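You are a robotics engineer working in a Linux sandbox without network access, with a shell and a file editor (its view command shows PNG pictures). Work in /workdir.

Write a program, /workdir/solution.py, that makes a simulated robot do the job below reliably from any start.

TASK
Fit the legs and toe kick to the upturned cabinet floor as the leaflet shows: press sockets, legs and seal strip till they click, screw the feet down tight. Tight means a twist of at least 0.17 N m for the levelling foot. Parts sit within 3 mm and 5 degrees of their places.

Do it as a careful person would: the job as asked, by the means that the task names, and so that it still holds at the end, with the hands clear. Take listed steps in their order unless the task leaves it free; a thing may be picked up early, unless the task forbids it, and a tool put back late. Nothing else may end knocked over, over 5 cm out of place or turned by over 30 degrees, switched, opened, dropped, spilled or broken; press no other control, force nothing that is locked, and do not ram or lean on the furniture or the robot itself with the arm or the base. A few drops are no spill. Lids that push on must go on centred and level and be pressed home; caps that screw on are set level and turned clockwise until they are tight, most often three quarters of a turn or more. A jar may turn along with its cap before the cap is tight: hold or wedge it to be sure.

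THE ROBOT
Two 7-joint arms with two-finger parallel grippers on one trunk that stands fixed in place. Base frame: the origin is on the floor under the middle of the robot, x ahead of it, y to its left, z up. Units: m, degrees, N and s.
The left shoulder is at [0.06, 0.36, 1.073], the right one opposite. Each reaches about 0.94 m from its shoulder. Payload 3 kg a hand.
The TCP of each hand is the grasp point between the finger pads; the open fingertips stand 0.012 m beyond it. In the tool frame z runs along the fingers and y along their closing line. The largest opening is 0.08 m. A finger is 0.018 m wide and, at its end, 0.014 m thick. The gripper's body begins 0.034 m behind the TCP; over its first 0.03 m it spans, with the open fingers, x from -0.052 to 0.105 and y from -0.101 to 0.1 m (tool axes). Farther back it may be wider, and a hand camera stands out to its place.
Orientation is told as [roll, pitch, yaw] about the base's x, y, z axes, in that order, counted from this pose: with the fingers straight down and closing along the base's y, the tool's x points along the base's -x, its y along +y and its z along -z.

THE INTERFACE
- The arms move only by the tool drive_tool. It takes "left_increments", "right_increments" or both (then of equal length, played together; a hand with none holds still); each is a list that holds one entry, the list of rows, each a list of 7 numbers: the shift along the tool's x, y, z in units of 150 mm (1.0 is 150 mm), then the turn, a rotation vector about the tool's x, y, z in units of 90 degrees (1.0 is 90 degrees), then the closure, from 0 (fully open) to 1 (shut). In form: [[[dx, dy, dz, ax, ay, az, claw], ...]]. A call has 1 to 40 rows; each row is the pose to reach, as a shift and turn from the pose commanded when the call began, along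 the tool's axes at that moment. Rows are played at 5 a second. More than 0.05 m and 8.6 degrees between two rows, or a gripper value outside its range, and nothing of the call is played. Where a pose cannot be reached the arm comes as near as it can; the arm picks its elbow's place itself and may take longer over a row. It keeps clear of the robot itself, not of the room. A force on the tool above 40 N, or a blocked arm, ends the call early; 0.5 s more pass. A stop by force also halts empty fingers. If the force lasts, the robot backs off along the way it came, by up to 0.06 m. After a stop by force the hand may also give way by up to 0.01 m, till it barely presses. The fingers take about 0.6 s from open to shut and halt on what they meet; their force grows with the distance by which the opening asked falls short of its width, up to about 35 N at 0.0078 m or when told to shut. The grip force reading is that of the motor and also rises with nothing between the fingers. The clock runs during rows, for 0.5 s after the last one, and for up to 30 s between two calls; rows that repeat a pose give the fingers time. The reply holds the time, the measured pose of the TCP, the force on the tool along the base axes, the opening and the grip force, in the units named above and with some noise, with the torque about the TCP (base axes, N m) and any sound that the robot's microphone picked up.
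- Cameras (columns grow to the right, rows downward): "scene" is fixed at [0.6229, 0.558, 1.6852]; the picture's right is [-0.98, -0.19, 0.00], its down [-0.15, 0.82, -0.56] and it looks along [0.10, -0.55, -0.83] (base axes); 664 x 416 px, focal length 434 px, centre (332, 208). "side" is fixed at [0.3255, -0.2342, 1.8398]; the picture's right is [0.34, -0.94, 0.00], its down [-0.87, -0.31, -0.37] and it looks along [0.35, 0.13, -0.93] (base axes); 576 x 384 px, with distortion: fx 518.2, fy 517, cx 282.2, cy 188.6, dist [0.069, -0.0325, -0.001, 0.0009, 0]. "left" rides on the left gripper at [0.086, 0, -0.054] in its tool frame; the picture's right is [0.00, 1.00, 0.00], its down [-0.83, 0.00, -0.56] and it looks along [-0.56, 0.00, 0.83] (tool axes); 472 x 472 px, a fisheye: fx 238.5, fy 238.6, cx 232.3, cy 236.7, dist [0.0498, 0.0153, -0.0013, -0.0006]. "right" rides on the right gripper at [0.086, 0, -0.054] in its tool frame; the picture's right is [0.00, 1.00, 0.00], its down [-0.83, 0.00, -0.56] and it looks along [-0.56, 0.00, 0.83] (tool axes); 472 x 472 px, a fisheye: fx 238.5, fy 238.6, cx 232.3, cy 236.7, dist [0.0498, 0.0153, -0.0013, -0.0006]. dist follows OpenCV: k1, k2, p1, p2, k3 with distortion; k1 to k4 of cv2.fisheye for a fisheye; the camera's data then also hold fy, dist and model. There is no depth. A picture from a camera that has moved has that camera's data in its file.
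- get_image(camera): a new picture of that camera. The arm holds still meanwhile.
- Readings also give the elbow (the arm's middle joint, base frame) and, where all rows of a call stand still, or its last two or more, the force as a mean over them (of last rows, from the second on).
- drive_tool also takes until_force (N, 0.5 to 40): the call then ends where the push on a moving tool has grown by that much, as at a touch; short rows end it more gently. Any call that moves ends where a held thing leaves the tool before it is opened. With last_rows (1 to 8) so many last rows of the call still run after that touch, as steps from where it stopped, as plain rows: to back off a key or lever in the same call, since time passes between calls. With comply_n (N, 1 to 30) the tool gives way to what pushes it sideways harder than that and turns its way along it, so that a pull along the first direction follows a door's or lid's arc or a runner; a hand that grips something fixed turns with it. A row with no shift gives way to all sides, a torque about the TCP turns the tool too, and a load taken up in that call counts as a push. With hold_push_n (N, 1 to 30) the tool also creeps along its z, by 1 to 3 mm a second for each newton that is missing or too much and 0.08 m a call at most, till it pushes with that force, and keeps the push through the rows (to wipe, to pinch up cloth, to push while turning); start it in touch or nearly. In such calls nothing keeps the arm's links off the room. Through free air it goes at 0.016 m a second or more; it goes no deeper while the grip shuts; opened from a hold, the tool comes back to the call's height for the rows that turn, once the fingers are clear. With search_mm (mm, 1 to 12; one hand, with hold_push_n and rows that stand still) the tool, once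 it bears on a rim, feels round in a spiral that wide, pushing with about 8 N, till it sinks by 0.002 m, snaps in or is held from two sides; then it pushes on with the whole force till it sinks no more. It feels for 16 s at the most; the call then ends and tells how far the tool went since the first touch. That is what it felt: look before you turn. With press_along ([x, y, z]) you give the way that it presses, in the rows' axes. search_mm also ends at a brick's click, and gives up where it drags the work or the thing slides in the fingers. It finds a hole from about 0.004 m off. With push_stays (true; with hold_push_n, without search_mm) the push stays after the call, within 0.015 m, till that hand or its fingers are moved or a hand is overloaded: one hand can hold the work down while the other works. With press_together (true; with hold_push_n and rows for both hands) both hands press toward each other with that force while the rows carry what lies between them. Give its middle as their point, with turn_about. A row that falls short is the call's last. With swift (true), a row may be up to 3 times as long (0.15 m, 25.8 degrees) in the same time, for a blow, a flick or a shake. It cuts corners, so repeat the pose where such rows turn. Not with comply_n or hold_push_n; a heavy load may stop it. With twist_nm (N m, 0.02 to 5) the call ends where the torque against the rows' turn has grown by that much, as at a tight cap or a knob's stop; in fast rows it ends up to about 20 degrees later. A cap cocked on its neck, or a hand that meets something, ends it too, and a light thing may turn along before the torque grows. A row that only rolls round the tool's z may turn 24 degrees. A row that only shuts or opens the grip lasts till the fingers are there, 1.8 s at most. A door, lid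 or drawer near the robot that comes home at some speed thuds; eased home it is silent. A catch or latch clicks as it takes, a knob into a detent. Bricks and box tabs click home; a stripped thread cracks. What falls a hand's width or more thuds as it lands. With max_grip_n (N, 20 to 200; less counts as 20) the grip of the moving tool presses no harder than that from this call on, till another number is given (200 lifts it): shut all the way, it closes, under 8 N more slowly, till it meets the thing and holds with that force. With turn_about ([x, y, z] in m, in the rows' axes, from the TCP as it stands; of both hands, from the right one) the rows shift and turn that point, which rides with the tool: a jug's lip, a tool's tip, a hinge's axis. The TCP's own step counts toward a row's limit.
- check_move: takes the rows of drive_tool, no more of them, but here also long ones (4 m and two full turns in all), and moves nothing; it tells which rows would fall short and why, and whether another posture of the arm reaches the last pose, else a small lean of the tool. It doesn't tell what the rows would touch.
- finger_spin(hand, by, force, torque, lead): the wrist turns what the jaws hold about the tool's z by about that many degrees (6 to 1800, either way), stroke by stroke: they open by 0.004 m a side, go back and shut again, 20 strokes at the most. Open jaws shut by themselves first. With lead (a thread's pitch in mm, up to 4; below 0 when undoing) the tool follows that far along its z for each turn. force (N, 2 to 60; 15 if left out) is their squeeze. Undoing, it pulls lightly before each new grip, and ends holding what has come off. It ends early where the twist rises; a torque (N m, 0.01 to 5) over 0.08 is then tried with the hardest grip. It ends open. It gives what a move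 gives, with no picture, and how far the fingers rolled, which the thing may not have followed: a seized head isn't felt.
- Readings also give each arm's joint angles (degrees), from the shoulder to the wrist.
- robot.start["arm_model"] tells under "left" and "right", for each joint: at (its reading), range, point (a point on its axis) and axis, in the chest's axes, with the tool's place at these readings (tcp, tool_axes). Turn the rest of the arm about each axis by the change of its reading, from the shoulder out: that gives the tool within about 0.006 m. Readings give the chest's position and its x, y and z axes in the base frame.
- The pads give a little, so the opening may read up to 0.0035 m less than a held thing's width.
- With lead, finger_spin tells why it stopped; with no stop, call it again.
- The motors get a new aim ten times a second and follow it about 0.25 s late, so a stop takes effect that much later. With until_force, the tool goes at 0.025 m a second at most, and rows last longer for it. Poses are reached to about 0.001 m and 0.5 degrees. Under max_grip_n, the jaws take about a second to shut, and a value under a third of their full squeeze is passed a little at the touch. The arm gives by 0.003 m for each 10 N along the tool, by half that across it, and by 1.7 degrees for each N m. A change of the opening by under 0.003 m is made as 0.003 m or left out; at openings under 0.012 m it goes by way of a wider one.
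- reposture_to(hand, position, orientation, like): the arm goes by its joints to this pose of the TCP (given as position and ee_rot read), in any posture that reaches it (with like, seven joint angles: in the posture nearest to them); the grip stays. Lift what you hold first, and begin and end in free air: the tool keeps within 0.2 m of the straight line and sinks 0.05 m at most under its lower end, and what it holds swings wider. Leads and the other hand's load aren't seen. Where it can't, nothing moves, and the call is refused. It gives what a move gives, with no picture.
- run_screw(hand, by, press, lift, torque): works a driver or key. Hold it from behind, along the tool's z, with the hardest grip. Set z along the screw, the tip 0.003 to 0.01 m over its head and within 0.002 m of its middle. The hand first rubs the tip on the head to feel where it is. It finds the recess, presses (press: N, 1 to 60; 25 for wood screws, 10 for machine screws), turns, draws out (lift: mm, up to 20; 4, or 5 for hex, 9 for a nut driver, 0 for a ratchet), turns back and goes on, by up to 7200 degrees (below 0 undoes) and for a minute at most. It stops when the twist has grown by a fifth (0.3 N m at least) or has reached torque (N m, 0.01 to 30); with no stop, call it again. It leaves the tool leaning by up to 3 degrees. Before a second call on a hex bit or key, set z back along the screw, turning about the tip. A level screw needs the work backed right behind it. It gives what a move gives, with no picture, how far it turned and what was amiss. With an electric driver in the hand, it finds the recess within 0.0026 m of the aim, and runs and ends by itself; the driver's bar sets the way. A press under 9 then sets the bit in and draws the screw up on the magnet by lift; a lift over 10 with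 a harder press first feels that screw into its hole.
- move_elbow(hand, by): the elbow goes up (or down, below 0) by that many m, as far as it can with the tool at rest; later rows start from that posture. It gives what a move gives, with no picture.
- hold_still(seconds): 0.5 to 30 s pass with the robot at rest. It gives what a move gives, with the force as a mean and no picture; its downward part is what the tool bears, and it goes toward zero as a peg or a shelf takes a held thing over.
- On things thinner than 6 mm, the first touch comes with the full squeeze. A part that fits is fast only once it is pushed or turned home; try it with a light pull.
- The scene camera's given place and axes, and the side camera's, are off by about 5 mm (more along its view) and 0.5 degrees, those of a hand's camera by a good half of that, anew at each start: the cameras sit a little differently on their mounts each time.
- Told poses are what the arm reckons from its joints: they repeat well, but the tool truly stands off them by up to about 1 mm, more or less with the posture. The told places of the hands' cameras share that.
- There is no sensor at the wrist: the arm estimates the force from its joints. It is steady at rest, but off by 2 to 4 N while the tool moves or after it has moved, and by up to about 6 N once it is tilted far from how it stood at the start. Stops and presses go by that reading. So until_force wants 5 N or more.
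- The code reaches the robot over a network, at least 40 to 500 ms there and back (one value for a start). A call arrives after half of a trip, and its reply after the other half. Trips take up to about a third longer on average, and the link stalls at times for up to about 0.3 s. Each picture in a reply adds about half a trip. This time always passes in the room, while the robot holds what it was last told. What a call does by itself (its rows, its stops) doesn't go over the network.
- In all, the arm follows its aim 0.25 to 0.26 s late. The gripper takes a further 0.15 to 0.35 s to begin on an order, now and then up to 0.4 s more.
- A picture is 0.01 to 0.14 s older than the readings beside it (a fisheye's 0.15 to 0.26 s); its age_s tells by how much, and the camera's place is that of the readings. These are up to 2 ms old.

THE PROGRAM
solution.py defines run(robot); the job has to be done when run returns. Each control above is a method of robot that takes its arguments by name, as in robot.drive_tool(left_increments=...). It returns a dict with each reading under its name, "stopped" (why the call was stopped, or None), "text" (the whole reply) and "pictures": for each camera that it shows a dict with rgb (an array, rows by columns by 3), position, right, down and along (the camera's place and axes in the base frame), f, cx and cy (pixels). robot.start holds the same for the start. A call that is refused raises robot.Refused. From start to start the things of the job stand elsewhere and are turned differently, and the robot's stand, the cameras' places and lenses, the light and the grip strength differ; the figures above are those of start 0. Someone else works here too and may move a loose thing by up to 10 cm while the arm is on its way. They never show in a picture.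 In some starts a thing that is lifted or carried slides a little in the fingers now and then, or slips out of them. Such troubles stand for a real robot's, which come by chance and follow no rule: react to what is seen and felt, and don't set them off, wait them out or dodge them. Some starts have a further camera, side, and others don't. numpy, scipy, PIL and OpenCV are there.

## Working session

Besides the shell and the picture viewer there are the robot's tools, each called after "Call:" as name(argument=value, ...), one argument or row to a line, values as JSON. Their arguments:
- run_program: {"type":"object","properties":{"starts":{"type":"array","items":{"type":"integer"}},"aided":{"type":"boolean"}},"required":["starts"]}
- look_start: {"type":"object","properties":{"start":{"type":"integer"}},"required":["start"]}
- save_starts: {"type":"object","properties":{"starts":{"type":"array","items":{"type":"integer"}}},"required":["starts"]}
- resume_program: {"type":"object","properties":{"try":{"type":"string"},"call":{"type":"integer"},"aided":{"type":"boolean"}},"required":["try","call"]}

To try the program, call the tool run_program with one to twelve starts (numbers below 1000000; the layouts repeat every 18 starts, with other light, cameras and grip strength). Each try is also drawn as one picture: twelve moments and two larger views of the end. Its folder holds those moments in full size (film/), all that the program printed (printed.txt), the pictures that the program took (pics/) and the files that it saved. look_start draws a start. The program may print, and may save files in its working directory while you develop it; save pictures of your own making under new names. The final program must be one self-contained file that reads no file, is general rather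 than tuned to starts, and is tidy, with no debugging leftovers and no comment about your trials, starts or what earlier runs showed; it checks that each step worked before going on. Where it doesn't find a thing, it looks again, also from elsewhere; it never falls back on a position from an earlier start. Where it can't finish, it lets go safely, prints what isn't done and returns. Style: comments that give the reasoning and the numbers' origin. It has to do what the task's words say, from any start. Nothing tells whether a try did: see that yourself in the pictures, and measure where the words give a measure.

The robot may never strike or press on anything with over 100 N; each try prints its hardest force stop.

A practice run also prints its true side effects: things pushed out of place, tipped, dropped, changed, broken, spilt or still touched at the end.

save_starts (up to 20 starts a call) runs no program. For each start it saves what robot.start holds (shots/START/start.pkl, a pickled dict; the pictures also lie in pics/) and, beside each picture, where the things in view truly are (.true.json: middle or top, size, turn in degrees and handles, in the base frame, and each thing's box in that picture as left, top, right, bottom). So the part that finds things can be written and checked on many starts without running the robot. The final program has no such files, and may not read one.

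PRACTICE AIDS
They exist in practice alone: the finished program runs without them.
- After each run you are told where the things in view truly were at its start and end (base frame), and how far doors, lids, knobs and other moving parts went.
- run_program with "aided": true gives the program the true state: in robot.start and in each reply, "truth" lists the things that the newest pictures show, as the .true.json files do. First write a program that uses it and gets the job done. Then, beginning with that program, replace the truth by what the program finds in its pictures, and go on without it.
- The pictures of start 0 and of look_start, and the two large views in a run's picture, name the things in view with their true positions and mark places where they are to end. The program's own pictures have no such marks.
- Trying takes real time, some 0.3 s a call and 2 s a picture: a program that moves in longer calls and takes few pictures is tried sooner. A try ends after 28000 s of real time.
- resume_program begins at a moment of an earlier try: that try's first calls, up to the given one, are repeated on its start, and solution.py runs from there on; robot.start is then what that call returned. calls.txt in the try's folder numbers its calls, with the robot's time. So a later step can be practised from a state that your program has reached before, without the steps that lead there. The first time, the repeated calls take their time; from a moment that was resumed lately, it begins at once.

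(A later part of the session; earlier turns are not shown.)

```bash
cd /workdir/dev && sed -n 331,620p src/60_job*
```

```text
        self.world.loose.append(laid)
        self.let_go(arm)

    def take_rake(self, arm):
        """Takes the seal strip as a rake. As a rule it first has to be laid where that can be done."""
        ways = functools.partial(rake_grasps, arm)
        for _ in range(4):
            strips = [thing for thing in self.world.loose if thing.kind is STRIP]
            grasp = self.choose_grasp(strips, ways)
            if grasp:
                return self.take(grasp)
            grasp = (self.choose_grasp(strips, square_grasps)
                     or self.choose_grasp(strips, self.world.awkward_grasps))
            if grasp:
                self.take(grasp)
                self.lay_down(grasp.arm, ways=ways)
        raise Trouble('a part is out of reach, and there is nothing to draw it in with')

    def rake(self, things):
        """Draws in a part that lies beyond the fingers' reach."""
        world = self.world
        far = [thing for thing in things if thing.centre[0] > world.panel[0, 3] + 0.15 and thing.radius < 0.1]
        for thing, arm in itertools.product(far, self.arms):
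            stroke = world.raking(arm, RAKE, thing)
            if stroke:
                break
        else:
            raise Trouble('no part of the next kind is in sight and in reach')
        self.take_rake(arm)
        self.travel(arm, raised(stroke[0], 0.06))
        self.check_hold(arm)
        stroke = world.raking(arm, arm.held, thing)
        if stroke is None:
            raise Trouble('the seal strip has slid in the fingers')
        arm.move(raised(stroke[0], 0.05))
        arm.feel(stroke[0], pace=0.005, force=7)
        arm.feel(stroke[1], force=8)
        arm.move(raised(arm.aim, 0.06), pace=0.015)
        self.fruitless = 0

    # ----- Fitting

    def sight_seat(self, view, kind, station, hidden_by):
        """The part's seat as this picture shows it. The same picture shows the held part, so the
        errors of arm and camera drop out."""
        world = self.world
        holes = [Thing(HOLE, world.panel @ shift(hole)) for number, hole in enumerate(HOLES)
                 if (SOCKET, number // 4) not in world.fitted]
        seat = world.seat(kind, station)
        fit = Fit([view], holes + world.assembly(), [2 * MM, 2 * MM, 0.5 * MM, 0, 0, 0.5],
                  shift(place(seat)), hidden_by + world.loose, windows=(3, 2, 1.2, 0.8))
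        if fit.support < 0.4:       # a poor picture: the panel's last measure has to do
            return seat
        # The panel has 2 mm of play between its corner blocks; the bench keeps its height.
        world.bench.panel = raised(fit.motion @ world.panel, -fit.step[2])
        return fit.motion @ seat

    def set_on(self, arm, station, pose):
        """Lines the part up over its seat and lowers it till it bears. Returns the seated pose."""
        kind = arm.held.kind
        above = (kind.entry + 12) * MM
        self.travel(arm, raised(pose, above))
        for _ in range(3):
            view = arm.look()
            self.check_hold(arm, view)
            pose = aligned(arm.load, self.sight_seat(view, kind, station, [arm.load])) @ arm.pose
            distance, turn = apart(arm.pose, raised(pose, above))
            if turn > 12 or self.world.room([pose], arm.opening, self.world.cloud(), least=MM) < MM:
                raise Trouble(f'the {kind.name} has slid in the {arm.name} hand')
            if distance < 2.5 * MM and turn < 1.5:
                break
            arm.move(raised(pose, above))
        arm.heard = ''
        arm.feel(raised(pose, above - 8 * MM), raised(pose, -MM))
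        if arm.pose[2, 3] - pose[2, 3] > (kind.bears + 2.5) * MM:       # caught on a rim: feel round
            arm.press([arm.aim] * 10, 10, search_mm=4)
        return pose

    def press_home(self, arm, pose):
        """Presses the part till it clicks, first with the 30 N that the robot can hold. The strip clicks
        only within 2 mm of its place, and nothing guides it lengthwise, so it is also tried a little to
        either side."""
        kind, lengthwise = arm.held.kind, arm.load.pose[:3, 0]
        for offset in (0, 1.5, -1.5, 3, -3, 4.5, -4.5) if kind is STRIP else (0,):
            if kind is STRIP and 'snap' not in arm.heard:
                slide = (place(pose) - place(arm.pose)) @ lengthwise + offset * MM
                arm.drive([shift(slide * lengthwise + MM * Z) @ arm.pose] * 3)
            if 'snap' not in arm.heard:
                arm.press([arm.aim] * 10, 30)
            for _ in range(5):      # beyond 30 N, in steps of about 4 N up to the robot's own stop
                if 'snap' in arm.heard or arm.drive([shift(2.2 * MM * arm.downward()) @ arm.aim] * 3):
                    break
            arm.press([arm.aim] * 5, 2)     # eases off before the jaws open
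            if 'snap' in arm.heard:
                return
            if arm.pose[2, 3] - pose[2, 3] > (kind.bears + 3) * MM:     # it is not even in its seat
                break
        raise Trouble(f'the {kind.name} did not click')

    def stroke(self, arm, station, span):
        """Turns the gripped foot clockwise under a light push, as far as the hand has room, and
        lets go. Returns how high the foot then stands and the twist that it held against."""
        world, start, axis = self.world, arm.aim, place(arm.load.pose)
        foot, arm.held = arm.held, None     # once on its thread it is never lifted: the leg would come too
        turned, stopped = 0, None
        while turned < span - 12 and not stopped:
            # 90 degrees a call, so that the push is taken up anew as the foot sinks.
            turns = np.linspace(turned, min(turned + 90, span - 12), 13)[1:]
            level = raised(start, arm.pose[2, 3] - start[2, 3])
            stopped = arm.press([spin(Z, -turn, axis) @ level for turn in turns], 5, twist_nm=0.5)
            turned = turns[-1]
        # The wrist's own friction blurs its torque by 0.2 N m. So the pads are wound on till they
        # slip on a tight foot, and the twist is what the reading drops by as they let go.
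        arm.drive([spin(Z, -turn, axis) @ arm.aim for turn in (3, 6, 9, 12, 12, 12)])
        proud = (arm.pose @ foot.pose)[2, 3] - world.seat(FOOT, station)[2, 3]
        twist = arm.reading('wrist_torque')[2]
        arm.open(clearing(foot))
        world.note_fitted(FOOT, station, proud)
        return proud, twist - arm.reading('wrist_torque')[2]

    def sight_foot(self, view, station):
        """How far above its seat the picture shows a foot that stands on its leg."""
        world = self.world
        foot = FOOT.at(raised(world.seat(FOOT, station), 4 * MM))
        others = world.assembly(set(world.fitted) - {(FOOT, station)})
        fit = Fit([view], [foot], [MM / 2, MM / 2, 5 * MM, 0, 0, 0], foot.pose, others)
        world.note_fitted(FOOT, station, 4 * MM + fit.step[2])
        return 4 * MM + fit.step[2]

    def screw_down(self, station):
        """Tightens a foot that stands on its leg, stroke by stroke, from the roomiest hold."""
        world = self.world
        foot = world.fitted.pop((FOOT, station))
        cloud = world.cloud()
        world.fitted[FOOT, station] = foot
        holds = [(arm, from_above(FOOT, 0, pitch)) for arm in self.arms for pitch in range(-30, 31, 5)]
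        arm, held = min(holds, key=lambda hold: world.seating(*hold, station, cloud)[0]
                        + 10 * (hold[0] is not self.active))
        cost, start, span = world.seating(arm, held, station, cloud)
        if cost == np.inf:
            raise Trouble('there is no room to turn the foot')
        axis, proud = place(world.seat(FOOT, station)), foot.pose[2, 3] - FOOT.seat * MM
        arm.closure = 1 - clearing(held) / OPEN
        # The thread's pitch is 3 mm, so three turns take the foot home; six are allowed.
        for _ in range(6 * 360 // (span - 12) + 1):
            lifted = raised(start, proud + 4 * MM)
            ways = [spin(Z, -turn, axis) @ lifted for turn in np.arange(0, span + 1, 6.5)]
            nearest = min(range(len(ways)), key=lambda i: apart(ways[i], arm.aim)[1])
            if np.less(apart(ways[nearest], arm.aim), (8 * MM, 8)).all():
                arm.move(*ways[nearest::-1], raised(start, proud))      # back round the foot
            else:
                self.travel(arm, backed(raised(start, proud), HOVER))
                arm.feel(raised(start, proud), pace=0.005, force=7)
            del world.fitted[FOOT, station]     # till the jaws have found it there
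            # Under 25 N of grip the pads slip at about 0.5 N m, which spares the thread.
            arm.grip(FOOT.at(inverse(arm.pose) @ raised(start, proud) @ held.pose), force=25)
            proud, twist = self.stroke(arm, station, span)
            if twist > 0.26:        # the 0.17 N m asked for, and three times the reading's noise
                self.let_go(arm)
                proud = self.sight_foot(arm.look(), station)    # a jammed foot would feel tight too
                if proud < 3 * MM:
                    return
        raise Trouble('the foot does not get tight')

    def install(self, arm, station, pose, span):
        """Puts the held part on its seat. A foot gets its first stroke, which makes the thread catch."""
        kind = arm.held.kind
        pose = self.set_on(arm, station, pose)
        proud = arm.pose[2, 3] - pose[2, 3]
        if kind is FOOT:
            self.stroke(arm, station, span)
            return
        if kind is not BOARD:
            self.press_home(arm, pose)
        elif proud > 5 * MM:        # its clips just slide down the legs
            raise Trouble('the toe kick does not go on')
        self.world.note_fitted(kind, station)
        self.world.done.add((kind, station))
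        self.let_go(arm)

    def advance(self, kind, station):
        """Does the next step toward having a part of that kind home at the station."""
        world = self.world
        arm = next((arm for arm in self.arms if arm.held), None)
        if arm is None:
            self.search(kind, station)
            if (kind, station) in world.fitted:
                self.screw_down(station)
                return world.done.add((kind, station))
            # What has fallen on the panel comes first: it may be in the way there.
            things = [thing for thing in world.loose if thing.kind is kind]
            things = [thing for thing in things if world.bench.on_panel(thing.centre)] or things
            grasp = (self.choose_grasp(things, square_grasps, station)
                     or self.choose_grasp(things, square_grasps)
                     or self.choose_grasp(things, world.awkward_grasps))
            self.fruitless = 0 if grasp else self.fruitless + 1
            if grasp:
                return self.take(grasp)
            try:
                return self.rake(things)
            finally:        # moved or not, they are looked for anew
                world.loose, self.unseen = [thing for thing in world.loose if thing not in things], 0
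        if arm.held.kind is not kind:
            return self.lay_down(arm)
        cloud = world.cloud()
        if self.misses < 2:     # else a fresh hold is the likeliest cure
            cost, pose, span = world.seating(arm, arm.held, station, cloud)
            if cost < np.inf:
                return self.install(arm, station, pose, span)
            # Two hands fit on a part only if the first has it from the side or from below.
            if angle(arm.held.pose[:3, 2], -Z) > 40 or arm.held.grip is not kind.grips[0]:
                cost, pose, grasp = world.passing(arm, self.partner(arm), arm.held, station, cloud)
                if cost < np.inf:
                    return self.hand_over(arm, pose, grasp)
        return self.lay_down(arm, station)

    def back_off(self):
        """Gets both hands clear of whatever they were at: the empty ones first."""
        self.misses += 1
        for arm in sorted(self.arms, key=lambda arm: arm.held is not None):
            with contextlib.suppress(Trouble):
                if arm.held:
                    arm.move(raised(arm.aim, 0.05))
                elif arm.pose[2, 3] < 1.0:
                    arm.open(min(max(arm.opening + 0.01, 0.035), OPEN))
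                    arm.feel(backed(arm.aim, 0.05), pace=0.005, force=7)
            with contextlib.suppress(Trouble):
                arm.right_wrist()

    def persist(self, step, finished, attempts):
        """Repeats the step till the condition holds, backing off from whatever goes wrong. That
        includes a fit that breaks down on a picture with nothing usable in it."""
        for _ in range(attempts):
            try:
                step()
            except (Trouble, ValueError, ArithmeticError, IndexError) as trouble:
                print(f'Trouble: {trouble}.')
                self.back_off()
            if finished():
                return True
        return False

    def work(self):
        """The leaflet's steps in their order. A part takes three steps or so if all goes well; it is
        given up after twenty, or after three searches in vain, and then nothing is fitted over the gap."""
        if self.persist(self.set_up, lambda: self.world, 3):
            for step in STEPS:
                self.persist(lambda: self.advance(*step),
                             lambda: step in self.world.done or self.fruitless > 2, 20)
                if step not in self.world.done:
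                    break

    def leave(self):
        """Puts down what is still held, takes the hands clear, and tells what is not done."""
        for arm in self.arms:
            if arm.held:
                self.persist(lambda: self.lay_down(arm), lambda: not arm.held, 3)
            self.persist(lambda: self.park(arm), lambda: arm.pose[2, 3] > 1.0, 3)
        undone = [kind.name for kind, station in STEPS
                  if not self.world or (kind, station) not in self.world.done]
        print('Not done: ' + ', '.join(undone) + '.' if undone else 'All parts are fitted.')


def run(robot):
    job = Job(robot)
    try:
        job.work()
    finally:
        job.leave()
```

```bash
cd /workdir/dev && W=700 ./C 059_start109 333 341 | cut -c1-600; sed -n 1,3p ../runs/059_start109/calls.txt | cut -c1-300; grep -n "^339\|^ *339\|^338\|^ *338" ../runs/059_start109/calls.txt | cut -c1-500; grep -n "hardest" ../runs/059_start105/log.txt | head -1 | cut -c1-500
```

```text
[ 333 725.7] . r 6 [645.6 -48.6 914.7] [0.8, -3.0, 29.2] F [0.5, -0.7, 0.8] T [0.09, -0.01, 0.02] o 0.046 0.0 J [ 56 33 -32 102 24 48 -16] Ey -0.19 sw -17 
[ 334 727.2] . r move_elbow {'hand': 'right', 'by': 0.3} [645.5 -48.5 914.6] [0.9, -3.0, 29.2] F [1.1, -0.1, 0.0] T [0.12, 0.07, 0.08] o 0.046 0.1 J [ 49 31 -23 103 18 47 -12] Ey -0.21 sw -12 
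[ 335 729.7] . r 8 [647.6 160.7 834. ] [0.3, -5.1, 44.8] F [0.2, 1.0, -0.3] T [0.02, 0.07, 0.03] o 0.046 0.0 J [ 50 59 -13 64 15 53 -10] Ey -0.13 sw -11 
[ 336 729.7] look 45 right 
[ 337 731.8] . r 2 [650.4 161.6 819.5] [0.3, -5.1, 44.8] F [0.4, -0.5, 0.8] T [0.11, 0.13, 0.02] o 0.046 0.1 J [ 50 61 -13 63 15 53 -10] Ey -0.13 sw -11 
[ 338 734.9] . r 10 {'until_force': 7} [653.3 164.6 774.8] [0.3, -5.2, 44.8] F [0.4, -0.4, 1.9] T [0.16, 0.05, 0.02] o 0.046 0.1 J [ 48 67 -12 58 15 51 -10] Ey -0.13 sw -11 
[ 339 736.2] . r 2 {'max_grip_n': 200} [652.6 165. 774.5] [0.0, -5.0, 44.9] F [0.0, -0.6, 0.7] T [0.09, 0.0, 0.03] o 0.0412 0.1 J [ 49 67 -12 58 15 51 -9] Ey -0.13 sw -11 {'stops so far': '1, the hardest at 40 N'} STOP  1 (right hand): the force on the tool passed its limit at 40 N (the readings are from after the
[ 339 736.2] PRINT Trouble: the right hand did not get hold of the leg.
[ 339 736.2] > back_off
[ 340 737.7] . r 1 [652.6 165. 774.6] [0.0, -5.0, 44.9] F [0.2, -0.3, 0.1] T [0.04, 0.03, -0.01] o 0.0512 0.0 J [ 49 67 -12 58 15 51 -9] Ey -0.13 sw -11 {'stops so far': '1, the hardest at 40 N'} 
[ 341 740.9] . r 11 {'until_force': 7} [649.9 162.1 825.2] [0.0, -5.1, 44.9] F [-0.6, -0.4, 1.1] T [0.12, 0.03, -0.02] o 0.0512 0.0 J [ 49 60 -13 63 14 53 -9] Ey -0.13 sw -11 {'stops so far': '1, the hardest at 40 N'} 
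[ 341 740.9] ADVANCE leg 3
[ 341 740.9] > survey left [688.33 -86.74 738.7 ] lean [0. 0.] yaw -179.8 tuple
1 2.7 s drive_tool
2 5.0 s drive_tool
3 7.2 s drive_tool
338:338 734.9 s drive_tool
339:339 736.2 s drive_tool
65:[  62   86.5]     . l 7 {'until_force': 5} [607.6 -65.6 750.1] [0.0, -0.1, -45.1] F [-1.0, -0.1, -0.7] T [-0.05, 0.05, 0.01] o 0.0085 0.0 J [34 52  5 89 -6 39 -4] Ey 0.19 sw 4 {'stops so far': '1, the hardest at 40 N'} STOP stopped in row 3 (left hand): the force on the tool passed its limit at 40 N (the readings are from after the 
```

```bash
cd /workdir/dev && grep -H "passed its limit" ../runs/0{44,45,53,57,59}*/log.txt | sed 's/..\/runs\///; s/  */ /g; s/ J \[.*sw -*[0-9]*//; s/ T \[[^]]*\]//; s/the force on the tool passed its limit//; s/(the readings.*//' | cut -c1-260 | head -30; grep -h "passed its limit" ../runs/059_start109/log.txt | cut -c200-900
```

```text
045_start56/log.txt:[ 422 815.8] . r 1 [ 726.8 -486.8 788.1] [0.0, 0.0, -95.6] F [0.9, -0.6, 1.1] o 0.0249 0.1 {'stops so far': '1, the hardest at 40 N'} STOP stopped in row 1 (right hand):  at 40 N 
045_start68/log.txt:[ 27 47.6] . r 2 [ 607. -106. 750.4] [0.0, 0.1, 45.2] F [-1.7, -0.3, 1.3] o 0.0 0.2 {'stops so far': '1, the hardest at 40 N'} STOP stopped in row 1 (right hand):  at 40 N 
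045_start68/log.txt:[ 27 47.6] PRINT Trouble: the right arm did not get there (stopped in row 1 (right hand):  at 40 N 
057_start95/log.txt:[ 228 416.1] . r 3 [821.1 -40.6 811.3] [0.7, -18.5, 30.0] F [-4.9, -0.4, 2.2] o 0.0319 44.6 {'stops so far': '1, the hardest at 40 N'} STOP stopped in row 3 (right hand):  at 40 N 
057_start95/log.txt:[ 240 441.3] . r 3 [820.3 -41.3 811.1] [0.7, -18.5, 29.7] F [-4.9, -0.4, 3.4] o 0.0319 44.9 {'stops so far': '2, the hardest at 41 N'} STOP stopped in row 3 (right hand):  at 41 N 
057_start95/log.txt:[ 346 740.1] . r 3 [825.2 -37.7 799.5] [-0.2, -17.3, 29.8] F [-4.4, -0.3, 3.9] o 0.0319 45.0 {'stops so far': '3, the hardest at 42 N'} STOP stopped in row 2 (right hand):  at 42 N 
057_start95/log.txt:[ 358 765.3] . r 3 [825.9 -37.2 799.2] [0.1, -15.4, 29.9] F [-2.8, 0.3, 1.4] o 0.0319 45.3 {'stops so far': '4, the hardest at 42 N'} STOP stopped in row 2 (right hand):  at 41 N 
057_start95/log.txt:[ 388 833.5] . r 3 [821.9 -39.6 799.4] [0.3, -16.4, 29.4] F [-4.4, 0.4, 2.8] o 0.0314 44.9 {'stops so far': '5, the hardest at 42 N'} STOP stopped in row 2 (right hand):  at 42 N 
057_start95/log.txt:[ 398 850.1] . r 3 [821.9 -39.9 799. ] [0.0, -16.5, 29.5] F [-3.9, 0.2, 4.3] o 0.0314 45.4 {'stops so far': '6, the hardest at 42 N'} STOP stopped in row 2 (right hand):  at 42 N 
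057_start95/log.txt:[ 423 914.8] . r 3 [822.6 -38.5 799.6] [-0.6, -13.5, 29.8] F [-6.3, -0.5, 3.7] o 0.0319 44.9 {'stops so far': '7, the hardest at 42 N'} STOP stopped in row 3 (right hand):  at 42 N 
057_start95/log.txt:[ 434 938.8] . r 3 [822.4 -38.6 799.2] [-0.8, -13.7, 30.1] F [-7.8, -3.3, 4.5] o 0.0319 44.5 {'stops so far': '8, the hardest at 42 N'} STOP stopped in row 3 (right hand):  at 42 N 
057_start95/log.txt:[ 460 1004.0] . r 3 [824.5 -37.6 799.1] [-0.2, -17.6, 30.0] F [-4.4, -0.8, 3.1] o 0.0319 44.8 {'stops so far': '9, the hardest at 42 N'} STOP stopped in row 3 (right hand):  at 41 N 
059_start105/log.txt:[ 62 86.5] . l 7 {'until_force': 5} [607.6 -65.6 750.1] [0.0, -0.1, -45.1] F [-1.0, -0.1, -0.7] o 0.0085 0.0 {'stops so far': '1, the hardest at 40 N'} STOP stopped in row 3 (left hand):  at 40 N 
059_start109/log.txt:[ 339 736.2] . r 2 {'max_grip_n': 200} [652.6 165. 774.5] [0.0, -5.0, 44.9] F [0.0, -0.6, 0.7] o 0.0412 0.1 {'stops so far': '1, the hardest at 40 N'} STOP stopped in row 1 (right hand):  at 40 N 
'1, the hardest at 40 N'} STOP stopped in row 1 (right hand): the force on the tool passed its limit at 40 N (the readings are from after the
```

```bash
cd /workdir/dev && cat debug.py | head -130 | cut -c1-200
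```

```text
# ======================= development only =======================
import pickle, time, traceback, sys, os
np.set_printoptions(precision=2, suppress=True, linewidth=200)
_LOG = open('log.txt', 'w', buffering=1); _S = {'call': 0, 'pic': 0, 'job': None, 'truth': None, 't': 0, 'depth': 0}
def log(*a): print(f"[{_S['call']:4d} {_S['t']:6.1f}]", *a, file=_LOG)
_print = print
def print(*a, **k):
    _print(*a, **k)
    if 'file' not in k: log('PRINT', *a)
def _pp(T):
    l, y = lean_and_yaw(T); return f"{place(T)*1000} lean {l[:2]} yaw {y:.1f}"
class _Robot:
    def __init__(s, r): s.r = r; s.start = r.start; s.Refused = r.Refused
    def __getattr__(s, name):
        def f(**k):
            r = getattr(s.r, name)(**k); _S['call'] += 1; _S['t'] = r.get('time_s', _S['t'])
            if r.get('truth'): _S['truth'] = r['truth']
            h = 'left' if 'left_increments' in k or k.get('hand') == 'left' else 'right'
            if name != 'get_image' and h + '_position' in r:
                n = len(k[h + '_increments'][0]) if h + '_increments' in k else 0
                o = {a: b for a, b in k.items() if 'increments' not in a and a != 'press_along'}
                extra = {a: b for a, b in r.items() if not a.startswith(('left', 'right', 'chest', 'time', 'text', 'stopped', 'pictures', 'truth'))}
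                log('    .', h[0], name if name != 'drive_tool' else n, o or '', np.array(r[h + '_position']) * 1000, r[h + '_ee_rot'], 'F', r[h + '_force'], 'T', r[h + '_wrist_torque'], 'o', r[h + '_
            return r
        return f
_K = {k.name: k for k in KINDS}
_th = lambda t: t and (t.kind.name, t.pose, t.kind.grips.index(t.grip))
_unth = lambda t: t and _K[t[0]].at(t[1], _K[t[0]].grips[t[2]])
_look = Arm.look
def _newlook(self):
    v = _look(self); picture = self.readings['pictures'][self.name]; v.n = _S['pic']; _S['pic'] += 1
    w = _S['job'].world
    th = _th
    pickle.dump(dict(pic={k: x for k, x in picture.items()}, mount=self.mount, pose=self.pose, opening=self.opening, drift=self.drift, truth=_S['truth'], held=self.held and th(self.held), name=self.na
                     loose=w and [th(t) for t in w.loose], fitted=w and [th(t) for t in w.assembly()], panel=w and w.panel), open(f'v{v.n:03d}.pkl', 'wb'))
    note = ''
    for a in _S['job'].arms:
        if a.held and _S['truth']:
            L = a.load; c = [t for t in _S['truth'] if t['name'].split()[-1] in L.kind.name + ' board' and norm(np.array(t['centre']) - L.centre) < 0.04 and ('board' not in t['name'] or L.kind is BOAR
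            if c:
                t = min(c, key=lambda t: norm(np.array(t['centre']) - L.centre)); e = (np.array(t['centre']) - L.centre) @ a.pose[:3, :3] * 1000
                note += f" HELD {a.name[0]} {L.kind.name} err(tool) {e.round(1)} tilt {t['tilt']} vs {angle(L.pose[:3,2], Z):.0f} yaw {wrap(t['yaw'] - bearing(L.pose[:,0]), 90):.0f}"
    log('  look', v.n, self.name, note); return v
Arm.look = _newlook
_fit = Fit.__init__
def _newfit(self, views, things, doubt, axes, *a, **k):
    _fit(self, views, things, doubt, axes, *a, **k)
    who = sys._getframe(1).f_code.co_name
    if who not in ("fit_resting", "find_leaflet", "fitted", "<genexpr>", "tumbled"):
        log('  fit', who, [v.n for v in views], len(things), 'step', self.step * [1e3, 1e3, 1e3, 1, 1, 1], 'spread', self.spread * [1e3, 1e3, 1e3, 1, 1, 1], f'seen {self.seen:.2f} sup {self.support:.2
Fit.__init__ = _newfit
def _short(x):
    if isinstance(x, Arm): return x.name
    if isinstance(x, Kind): return x.name
    if isinstance(x, Grasp): return f'Grasp({x.arm.name} {_short(x.thing)} g{x.held.kind.grips.index(x.held.grip)} {"" if x.square else "AWKWARD "}{_pp(x.pose)} cost {x.cost:.0f})'
    if isinstance(x, np.ndarray) and x.shape == (4, 4): return _pp(x)
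    if isinstance(x, (int, float, str, type(None))): return str(x)
    if isinstance(x, Thing): return f'{x.kind and x.kind.name}{"" if x.pose[2,2] > 0.999 else round(angle(x.pose[:3,2], Z))}@{(x.centre*1000).round(1)}'
    return type(x).__name__
def _trace(cls, name, after=None):
    f = getattr(cls, name)
    def g(self, *a, **k):
        t = time.process_time(); log('>', name, *map(_short, a))
        r = f(self, *a, **k); dt = time.process_time() - t
        if r is not None or after or dt > 3: log('<', name, _short(r), f'{dt:.1f}s', after(self, *a) if after else '')
        return r
    setattr(cls, name, g)
def _dump(job, *a):
    w = job.world
    pickle.dump(dict(low=w.bench.low, high=w.bench.high, panel=w.panel, leaflet=w.leaflet.pose, clutter=w.clutter, loose=[_th(t) for t in w.loose], mounts=[a.mount for a in job.arms], drift=job.left.d
    return f'panel {place(w.panel)*1000} {bearing(w.panel[:,0]):.2f} drift {job.left.drift*1000} bench {w.bench.low} {w.bench.high} clutter {len(w.clutter)} ' + ' | '.join(_short(t) for t in w.loose)
for _n in TRACE: 
    if hasattr(Job, _n): _trace(Job, _n, {'set_up': _dump, 'set_on': lambda j, arm, *a: f'z {arm.pose[2,3]*1000:.1f}'}.get(_n))
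_fh = fit_held
def fit_held(view, load, tool, others=()):
    r, s = _fh(view, load, tool, others)
    log('  hold', view.n, load.kind.name, 'moved', ((r.centre - load.centre) @ tool[:3, :3] * 1000).round(1), f'{angle(r.pose[:3,2], load.pose[:3,2]):.1f} sup {s:.2f}'); return r, s
_adopt = Job.adopt
def _newadopt(self, found):
    log('  found', ' | '.join(f'{_short(t)} {s:.2f}' for t, s in found.items())); _adopt(self, found)
Job.adopt = _newadopt
_stroke = Job.stroke
def _newstroke(self, arm, station, span):
    p, t = _stroke(self, arm, station, span); log(f'  stroke {span} proud {p*1000:.1f} twist {t:.2f}'); return p, t
Job.stroke = _newstroke
_K = {k.name: k for k in KINDS}
def _state(job):
    w = job.world; th = _th
    return dict(bench=dict(vars(w.bench)), leaflet=w.leaflet.pose, clutter=w.clutter, loose=[th(t) for t in w.loose], fitted={(k.name, st): t.pose for (k, st), t in w.fitted.items()},
                arms=[dict(mount=a.mount, drift=a.drift, held=th(a.held), pinch=a.pinch, aim=a.aim, closure=a.closure) for a in job.arms], done=[(k.name, st) for k, st in w.done], active=job.active.na
def _restore(job, d):
    th = _unth
    b = Bench.__new__(Bench); vars(b).update(d['bench']); w = job.world = World(b, Thing(LEAFLET, d['leaflet']))
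    w.clutter = d['clutter']; w.loose = [th(t) for t in d['loose']]; w.fitted = {(_K[k], st): _K[k].at(p) for (k, st), p in d['fitted'].items()}
    for a, e in zip(job.arms, d['arms']): vars(a).update(e); a.held = th(e['held'])
    w.done = {(_K[k], st) for k, st in d['done']}; job.active = getattr(job, d['active']); job.unseen = d['unseen']; _S['pic'] = d['pic']; _S['call'] = d['call']
_advance = Job.advance
def _newadvance(self, kind, station):
    if (kind, station) in self.world.done: return
    pickle.dump(_state(self), open(f"s{_S['call']}.pkl", 'wb')); log('ADVANCE', kind.name, station); return _advance(self, kind, station)
Job.advance = _newadvance
_init = Job.__init__
def _newinit(self, robot): _S['job'] = self; _init(self, robot)
Job.__init__ = _newinit
_run = run
def run(robot):
    t = time.process_time()
    try: _run(_Robot(robot))
    except Exception:
        log(traceback.format_exc()); _print(traceback.format_exc()[-600:])
    log('END cpu', time.process_time() - t)
_back = Job.back_off
def _newback(self):
    if not isinstance(sys.exc_info()[1], Trouble): log('BUG', traceback.format_exc()); _print('BUG', traceback.format_exc()[-400:])
    _back(self)
Job.back_off = _newback
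```

```bash
cd /workdir/dev && W=330 ./C 059_start105 59 66 | sed "s/ J \[.*sw -*[0-9]*//" ; echo; W=330 ./C 045_start68 23 28 | sed "s/ J \[.*sw -*[0-9]*//"; echo;  W=330 ./C 045_start56 419 424 | sed "s/ J \[.*sw -*[0-9]*//"
```

```text
[ 59 81.0] . l 6 [626.6 -61. 821.9] [3.6, 0.5, -71.2] F [-0.6, 0.8, -1.0] T [-0.09, -0.07, 0.05] o 0.0 31.2 
[ 60 83.0] . l 7 [607. -65.5 761.8] [0.0, 0.0, -45.1] F [0.4, 1.1, 0.7] T [-0.09, 0.19, -0.01] o 0.0 30.6 
[ 61 85.3] . l 13 {'until_force': 5} [607.2 -65.3 750.1] [0.0, 0.0, -45.1] F [-0.9, -0.7, 2.2] T [0.03, 0.04, 0.04] o 0.0 30.9 STOP  8 (left hand): touch
[ 62 86.5] . l 7 {'until_force': 5} [607.6 -65.6 750.1] [0.0, -0.1, -45.1] F [-1.0, -0.1, -0.7] T [-0.05, 0.05, 0.01] o 0.0085 0.0 {'stops so far': '1, the hardest at 40 N'} STOP  3 (left hand): the force on the tool passed its limit at 40 N (the readings are from after the 
[ 63 88.1] . l 2 [606.5 -65.5 769.5] [0.0, -0.1, -45.1] F [-0.1, -0.1, -0.1] T [0.07, 0.07, -0.12] o 0.0 0.1 {'stops so far': '1, the hardest at 40 N'} 
[ 64 89.9] . l 6 [606.2 -65.2 949.6] [-0.1, -0.2, -45.1] F [2.1, 2.9, -0.2] T [-0.28, 0.26, -0.09] o 0.08 0.1 {'stops so far': '1, the hardest at 40 N'} 
[ 64 89.9] > survey left [686.87 -85.16 738.2 ] lean [0. 0.] yaw 180.0 tuple
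[ 65 91.7] . l 6 [644.5 152.7 978.7] [-1.5, 7.6, -11.1] F [1.8, 0.7, 0.5] T [-0.16, 0.2, -0.09] o 0.08 0.1 {'stops so far': '1, the hardest at 40 N'} 
[ 66 92.9] . l 3 [656.6 224.8 988.5] [0.1, 9.8, -0.1] F [0.4, 0.5, 1.1] T [-0.04, 0.13, -0.01] o 0.08 0.0 {'stops so far': '1, the hardest at 40 N'} 

[ 23 39.4] . r 6 [ 626.3 -108.8 823.1] [-3.9, 0.9, 71.2] F [-0.6, -0.1, 0.8] T [-0.08, 0.02, -0.09] o 0.0 23.4 
[ 24 41.7] . r 7 [ 606.3 -105.6 761.5] [0.1, 0.2, 45.1] F [-1.1, -1.1, 2.8] T [0.09, -0.15, -0.12] o 0.0 23.4 
[ 25 44.4] . r 12 {'until_force': 5} [ 607.6 -105.3 750.2] [0.1, 0.2, 45.2] F [-2.1, -0.1, 1.5] T [-0.17, -0.28, 0.03] o 0.0 23.8 STOP  9 (right hand): touch
[ 26 46.0] . r 7 {'until_force': 5} [ 607.2 -105.9 750.4] [0.0, 0.0, 45.2] F [-1.3, 0.3, 0.3] T [-0.2, -0.25, -0.02] o 0.0 23.7 STOP  3 (right hand): touch
[ 27 47.6] . r 2 [ 607. -106. 750.4] [0.0, 0.1, 45.2] F [-1.7, -0.3, 1.3] T [-0.09, -0.22, -0.02] o 0.0 0.2 {'stops so far': '1, the hardest at 40 N'} STOP  1 (right hand): the force on the tool passed its limit at 40 N (the readings are from after the
[ 27 47.6] PRINT Trouble: the right arm did not get there ( 1 (right hand): the force on the tool passed its limit at 40 N (the readings are from after the stop); the commanded pose is now the measured one).
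[ 27 47.6] > back_off
[ 28 49.4] . r 1 [ 607.1 -106. 750.4] [0.0, 0.1, 45.2] F [-1.7, -0.2, 0.8] T [-0.11, -0.23, -0.02] o 0.0351 0.1 {'stops so far': '1, the hardest at 40 N'} 

[ 419 810.5] . r 6 [ 726. -487.2 827. ] [-0.1, -0.1, -95.6] F [-0.3, -0.3, -0.1] T [-0.08, -0.08, 0.45] o 0.0461 0.1 
[ 420 812.8] . r 9 {'until_force': 7} [ 725.9 -487.8 782.1] [0.2, 0.2, -95.6] F [-0.2, 0.0, 1.3] T [-0.02, -0.13, 0.33] o 0.0461 0.1 
[ 421 814.7] . r 2 {'max_grip_n': 200} [ 727.8 -486.9 788.2] [-0.4, 0.0, -95.6] F [0.1, -1.1, 2.6] T [0.22, 0.32, 0.08] o 0.0171 38.0 STOP  2 (right hand): the held thing left the tool; the commanded pose is now the measured one
[ 421 814.7] PRINT Trouble: the right hand did not get hold of the toe kick.
[ 421 814.7] > back_off
[ 422 815.8] . r 1 [ 726.8 -486.8 788.1] [0.0, 0.0, -95.6] F [0.9, -0.6, 1.1] T [0.08, 0.12, 0.08] o 0.0249 0.1 {'stops so far': '1, the hardest at 40 N'} STOP  1 (right hand): the force on the tool passed its limit at 40 N (the readings are from after the
[ 423 816.9] . r 3 [ 727.8 -486.7 838.2] [0.0, 0.0, -95.6] F [0.9, -2.0, 0.1] T [0.16, 0.01, 0.32] o 0.0348 0.1 {'stops so far': '1, the hardest at 40 N'} 
[ 423 816.9] ADVANCE toe kick None
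[ 423 816.9] > survey right [685.99 -84.82 738.4 ] lean [0. 0.] yaw 179.9 tuple
[ 424 818.7] . r 6 [ 703.7 -456.1 908.1] [-3.1, 1.4, -63.7] F [0.9, 0.4, 0.7] T [0.01, -0.09, 0.37] o 0.0348 0.1 {'stops so far': '1, the hardest at 40 N'} 
```

```bash
cd /workdir/dev && grep -h "< set_up" ../runs/059_start1{09,13,03}/log.txt | cut -c1-200; grep -H " found .*[0-9]" ../runs/0{53,57,59}*/log.txt | grep -v "^[^:]*:\[  [67][0-9]" | sed 's/..\/runs\///; s/  */ /g; s/\/log.txt//' | cut -c1-220 | head -50; cat st.py tw.py | cut -c1-200 | head -50
```

```text
[  72  128.1] < set_up None 55.9s panel [687.51 -85.79 738.7 ] 0.02 drift [-0.1  0.9 -0.1] bench [ 0.51 -0.54] [1.03 0.61] clutter 1850 leg90@[670.6 220.1 736.8] | leg90@[933.3 252.  736.8] | leg90@[8
[  73  100.0] < set_up None 63.6s panel [ 736.85 -135.17  738.4 ] 0.26 drift [0.68 0.23 0.3 ] bench [ 0.56 -0.59] [1.08 0.56] clutter 2371 leg90@[772.4 205.9 736.5] | foot@[ 901.7 -366.8  736.4] | leg
[  73  105.1] < set_up None 57.9s panel [686.79 -85.87 738.5 ] 0.13 drift [0.49 0.13 0.5 ] bench [ 0.52 -0.54] [1.03 0.61] clutter 1727 leg90@[665.3 108.  736.6] | leg90@[934.7 292.6 736.6] | foot@[ 8
053_start80:[ 101 187.1] found leg90@[566.2 159.8 736.4] 0.93
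053_start80:[ 392 818.6] found leg90@[662.3 147. 736.4] 0.98 | leg90@[660.2 147. 736.4] 0.94 | leg90@[660.7 148. 736.4] 0.95
053_start81:[ 116 205.5] found socket@[681.7 -54.1 758.3] 0.99
053_start81:[ 143 270.1] found socket@[713.5 -99.8 758.3] 0.97
053_start81:[ 221 434.5] found leg90@[748.5 105.7 736.4] 0.98 | leg90@[594.5 572.2 736.4] 0.69 | leg90@[713. 571.6 736.4] 0.67 | leg90@[807. 579.9 736.4] 0.62
053_start81:[ 730 1437.2] found seal strip90@[ 638.3 -431.7 730.6] 0.82
053_start83:[ 338 619.1] found leg90@[612.6 189.6 736.6] 0.98
053_start84:[ 88 152.1] found socket@[652.5 202.3 739.9] 0.79
053_start84:[ 165 298.7] found leg90@[718.5 145. 736. ] 0.96
053_start86:[ 355 687.2] found toe kick@[ 696. -380.6 758.9] 0.92
053_start87:[ 166 306.0] found socket@[699.9 110. 740.2] 0.87
053_start87:[ 741 1461.0] found seal strip@[ 786.8 -513. 730.7] 0.94
053_start88:[ 258 476.2] found leg90@[659.6 269.4 736.5] 0.96
053_start90:[ 288 546.8] found leg90@[631.9 164.9 736.1] 0.94
057_start100:[ 117 202.0] found socket4@[615.2 134.8 739.5] 0.76
057_start101:[ 227 486.2] found leg90@[771.2 104.3 736.4] 0.96
057_start101:[ 424 976.8] found toe kick@[ 694.3 -374.5 760.1] 0.90
057_start102:[ 242 421.9] found leg90@[796.2 359. 736.3] 0.98
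057_start92:[ 121 290.7] found seal strip113@[823.3 -88.4 741.6] 0.61
057_start92:[ 255 557.6] found leg90@[702.5 -61. 754.5] 0.78
057_start92:[ 359 857.4] found seal strip90@[ 719.2 -488.2 730.7] 0.76
057_start92:[ 376 911.1] found leg90@[864.4 238.1 736.5] 0.98
057_start93:[ 112 192.9] found socket34@[707.8 77.7 748. ] 0.72
057_start93:[ 157 298.6] found socket@[ 764.3 -169.9 758.5] 0.94
057_start95:[ 286 554.2] found seal strip90@[ 747.4 -545.5 730.9] 0.94
057_start95:[ 322 666.0] found leg@[ 642.5 -339.2 757.6] 0.84 | leg@[ 637.2 -346.1 757.6] 0.87 | leg@[ 644.6 -344.9 757.6] 0.87
057_start96:[ 142 272.1] found socket@[839. 225.9 741. ] 0.84
057_start96:[ 169 343.3] found socket@[676.4 -75.3 759. ] 1.00
057_start97:[ 106 231.0] found seal strip92@[695.2 58.4 735. ] 0.60
057_start97:[ 120 281.1] found socket@[608.9 92.4 740. ] 0.84
057_start97:[ 217 547.3] found seal strip@[ 660.9 -484.8 730.5] 0.64
057_start97:[ 859 1847.9] found seal strip@[ 659.8 -476.4 730.5] 0.95
057_start98:[ 311 570.9] found leg90@[922.3 344.9 736.8] 0.93
057_start98:[ 717 1396.1] found seal strip@[ 690.7 -396.5 731.2] 0.79
057_start99:[ 91 154.1] found socket@[600.6 140.9 740.7] 0.87
059_start107:[ 367 809.2] found leg90@[658.9 157.8 736.2] 0.94 | leg90@[658.5 158.7 736.2] 0.92 | leg90@[658.9 157.2 736.2] 0.97
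059_start109:[ 353 763.9] found leg90@[801.5 573. 736.8] 0.70 | leg90@[593.8 573. 736.8] 0.67 | leg90@[707.4 573.6 736.8] 0.64
059_start109:[ 353 763.9] found leg@[652.3 163.3 757.7] 0.96
059_start109:[ 369 822.5] found leg90@[802. 572.4 736.8] 0.60
059_start109:[ 429 1009.1] found leg@[652.1 163.5 757.7] 0.99 | leg90@[594.8 572. 736.8] 0.67 | leg@[651.5 164.5 757.7] 0.94 | leg@[652.8 164.9 757.7] 0.98
059_start110:[ 96 200.8] found seal strip111@[821.8 -85.5 743.8] 0.70
059_start110:[ 743 1570.2] found seal strip@[ 714.2 -489. 730.6] 0.97
059_start112:[ 686 1320.3] found foot62@[ 652.3 -344. 740.8] 0.86 | foot62@[ 651.6 -343. 740.8] 0.90
059_start114:[ 229 392.6] found leg90@[710.1 166.2 736.2] 0.97 | leg90@[595.8 573.9 736.2] 0.61
from tw import *
class FakeRobot:
    Refused=RuntimeError
    def __init__(s):
        s.start={'chest position':[0,0,1.0731]}
        for n in ('left','right'): s.start.update({n+'_position':np.array([0.6,0.56 if n=='left' else -0.43,1.02]),n+'_ee_rot':[0,0,0],n+'_opening':0.08})
def load_job(run,call):
    d=pickle.load(open(glob.glob(f'../runs/{run}*/s{call}.pkl')[0],'rb')); job=Job(FakeRobot())
    th=unth
    b=Bench.__new__(Bench); vars(b).update(d['bench']); w=job.world=World(b,Thing(LEAFLET,d['leaflet']))
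    w.clutter=d['clutter']; w.loose=[th(t) for t in d['loose']]; w.fitted={(KN[k],st):KN[k].at(p) for (k,st),p in d['fitted'].items()}
    w.done={(KN[k],st) for k,st in d['done']}
    for a,e in zip(job.arms,d['arms']):
        vars(a).update(e); a.held=th(e['held'],True)
        a.readings[a.name+'_position']=place(a.aim)+a.drift; a.readings[a.name+'_ee_rot']=Rotation.from_matrix(a.aim[:3,:3]@DOWN[:3,:3]).as_euler('xyz',degrees=True); a.readings[a.name+'_opening']=a.p
    job.active=getattr(job,d['active']); return job
def pp(T):
    l,y=lean_and_yaw(T); return f"{place(T)*1000} lean {l[:2]} yaw {y:.1f}"
from lib import *
KN={k.name:k for k in KINDS}
def unth(t,held=False):
    if not t: return None
    k=KN[t[0]]
    return k.at(t[1],k.grips[min(t[2],len(k.grips)-1)] if len(t)>2 else None)
def load_world(d):
    w=pickle.load(open(d+'/world.pkl','rb'))
    b=Bench.__new__(Bench); b.panel=w['panel']; b.height=b.panel[2,3]-0.018; b.low,b.high=w['low'],w['high']
    W=World(b,Thing(LEAFLET,w['leaflet'])); W.clutter=w['clutter']; W.loose=[unth(t) for t in w['loose']]
    return W
def vload(d,n):
    r=pickle.load(open(f'{d}/v{n:03d}.pkl','rb')); v=View(r['pic'],r['mount'],r['pose'],r['opening']); v.r=r
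    mk=lambda L:[unth(t) for t in L or []]
    v.loose,v.fitted=mk(r['loose']),mk(r['fitted']); v.held=r['held'] and unth(r['held'],True).at(r['pose']@r['held'][1])
    return v
def plot_world(W,out='/workdir/v/a.png'):
    im=np.full((620,1250,3),255,np.uint8)
    f=lambda p:(int((0.65-p[1])*1000),int((1.08-p[0])*1000))
    c=W.cloud(); c=c[np.argsort(c[:,2])]
    for p in c: cv2.circle(im,f(p),2,tuple(int(x) for x in cv2.applyColorMap(np.uint8([[min(255,max(0,(p[2]-0.72)*2500))]]),cv2.COLORMAP_JET)[0,0]),-1)
    for p in W.clutter: cv2.circle(im,f(p),1,(0,0,0),-1)
    cv2.rectangle(im,f(W.bench.low),f(W.bench.high),(0,0,0)); cv2.imwrite(out,im)
```

```bash
cd /workdir/dev && cat lib.py | cut -c1-200 | head -20; cat t60.py | cut -c1-220; grep -n "look\|survey\|set_up\|found" ../runs/059_start110/log.txt | sed -n 1,40p | cut -c1-200
```

```text
import glob,pickle,os,sys
def load(upto='99'):
    src=''.join(open(f).read() for f in sorted(glob.glob('/workdir/dev/src/*.py')) if os.path.basename(f)[:2]<=upto)
    g={'__name__':'__main__'}; open('/tmp/all.py','w').write(src); exec(compile(src,'/tmp/all.py','exec'),g); return g
globals().update({k:v for k,v in load(os.environ.get('UPTO','99')).items() if not k.startswith('__')})
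np.set_printoptions(precision=2,suppress=True,linewidth=170)
def oldview(f,mount=np.zeros(6)):
    pic,p,R,o,t=pickle.load(open(f,'rb')); T=shift(p); T[:3,:3]=R
    return View(pic,mount,T,o)
NAMES={'leg socket':SOCKET,'cabinet leg':LEG,'levelling foot':FOOT,'toe kick board':BOARD,'floor seal strip':STRIP}
def from_truth(t):
    k=NAMES.get(t['name'])
    if k is None: return None
    x,y,z=t['centre']
    return k.resting(k.rests[k.delivered],np.array([x,y,0.72]),t['yaw'])
def draw(view,things,scale=2,others=(),crop=None,gamma=0.6,colour=(0,0,255)):
    im=cv2.resize((255*(view.rgb[...,::-1]/255.)**gamma).astype(np.uint8),None,fx=scale,fy=scale,interpolation=cv2.INTER_CUBIC)
    P=[]
    for t in things:
        p,o=t.outline(view.eye,max(norm(t.centre-view.eye)/240*2.5,0.0005)); p=p[view.shows(p,[x for x in (*things,*others) if x is not t])]
from tw import *
ims=[]
for a in sys.argv[2:]:
    r,ns=a.split(':'); d=glob.glob('../runs/'+r+'*')[0]
    for n in map(int,ns.split(',')):
        v=vload(d,n); ims.append(label(draw(v,(v.loose+v.fitted+([v.held] if v.held else [])) if os.environ.get('ALL') else [],float(os.environ.get('SC',1)),gamma=float(os.environ.get('G',0.8))),r[-2:]+':'+str(n)))
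montage(ims,int(sys.argv[1]))
1:[   0    0.0] > set_up
5:[   4    5.8]   look 0 right 
8:[   7   10.5]   look 1 right 
10:[   9   12.7]   look 2 right 
13:[  12   16.2]   look 3 right 
16:[  15   20.0]   look 4 right 
19:[  18   23.7]   look 5 right 
22:[  21   28.2]   look 6 right 
31:[  29   43.4] > survey right [687.04 -85.67 738.1 ] lean [0. 0.] yaw 179.9 tuple
34:[  32   47.5]   look 7 right 
36:[  34   49.5]   look 8 right 
39:[  37   53.9]   look 9 right 
40:[  37   53.9] < survey list 0.1s 
46:[  43   65.1]   look 10 left 
48:[  45   67.1]   look 11 left 
51:[  48   70.7]   look 12 left 
54:[  51   74.4]   look 13 left 
57:[  54   78.2]   look 14 left 
60:[  57   82.7]   look 15 left 
69:[  65   98.1] > survey left [687.04 -85.67 738.1 ] lean [0. 0.] yaw 179.9 tuple
72:[  68  101.3]   look 16 left 
74:[  70  103.4]   look 17 left 
77:[  73  107.8]   look 18 left 
78:[  73  107.8] < survey list 0.1s 
79:[  73  107.8]   found leg90@[690.9 128.7 736.2] 0.96 | leg90@[876.6 355.4 736.2] 0.94 | leg90@[606.7 259.1 736.2] 0.91 | socket@[575.7 105.6 740.1] 0.89 | socket@[716.  318.3 740.1] 0.89 | leg90@[8
80:[  73  107.8] < set_up None 60.2s panel [687.04 -85.67 738.1 ] -0.08 drift [-0.49  0.38 -0.1 ] bench [ 0.51 -0.54] [1.03 0.61] clutter 3678 leg90@[690.9 128.7 736.2] | leg90@[876.6 355.4 736.2] | f
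82:[  73  107.8] > survey left [687.04 -85.67 738.1 ] lean [0. 0.] yaw 179.9 tuple
86:[  77  143.2]   look 19 left 
88:[  79  145.8]   look 20 left 
92:[  83  151.4]   look 21 left 
93:[  83  151.4] < survey list 0.4s 
94:[  83  151.4]   found 
95:[  83  151.4] > survey left [687.04 -85.67 738.1 ] lean [0. 0.] yaw 179.9 tuple
100:[  88  188.9]   look 22 left 
104:[  92  194.5]   look 23 left 
108:[  96  200.8]   look 24 left 
109:[  96  200.8] < survey list 0.2s 
110:[  96  200.8]   found seal strip111@[821.8 -85.5 743.8] 0.70
111:[  96  200.8]   found 
119:[ 101  238.9]   look 25 left 
```

```bash
cd /workdir/dev && SC=0.9 python3 t60.py 3 059_start110:7,8,9 057_start92:7,8,9 057_start97:7,8,9
```

```text
(no output)
```

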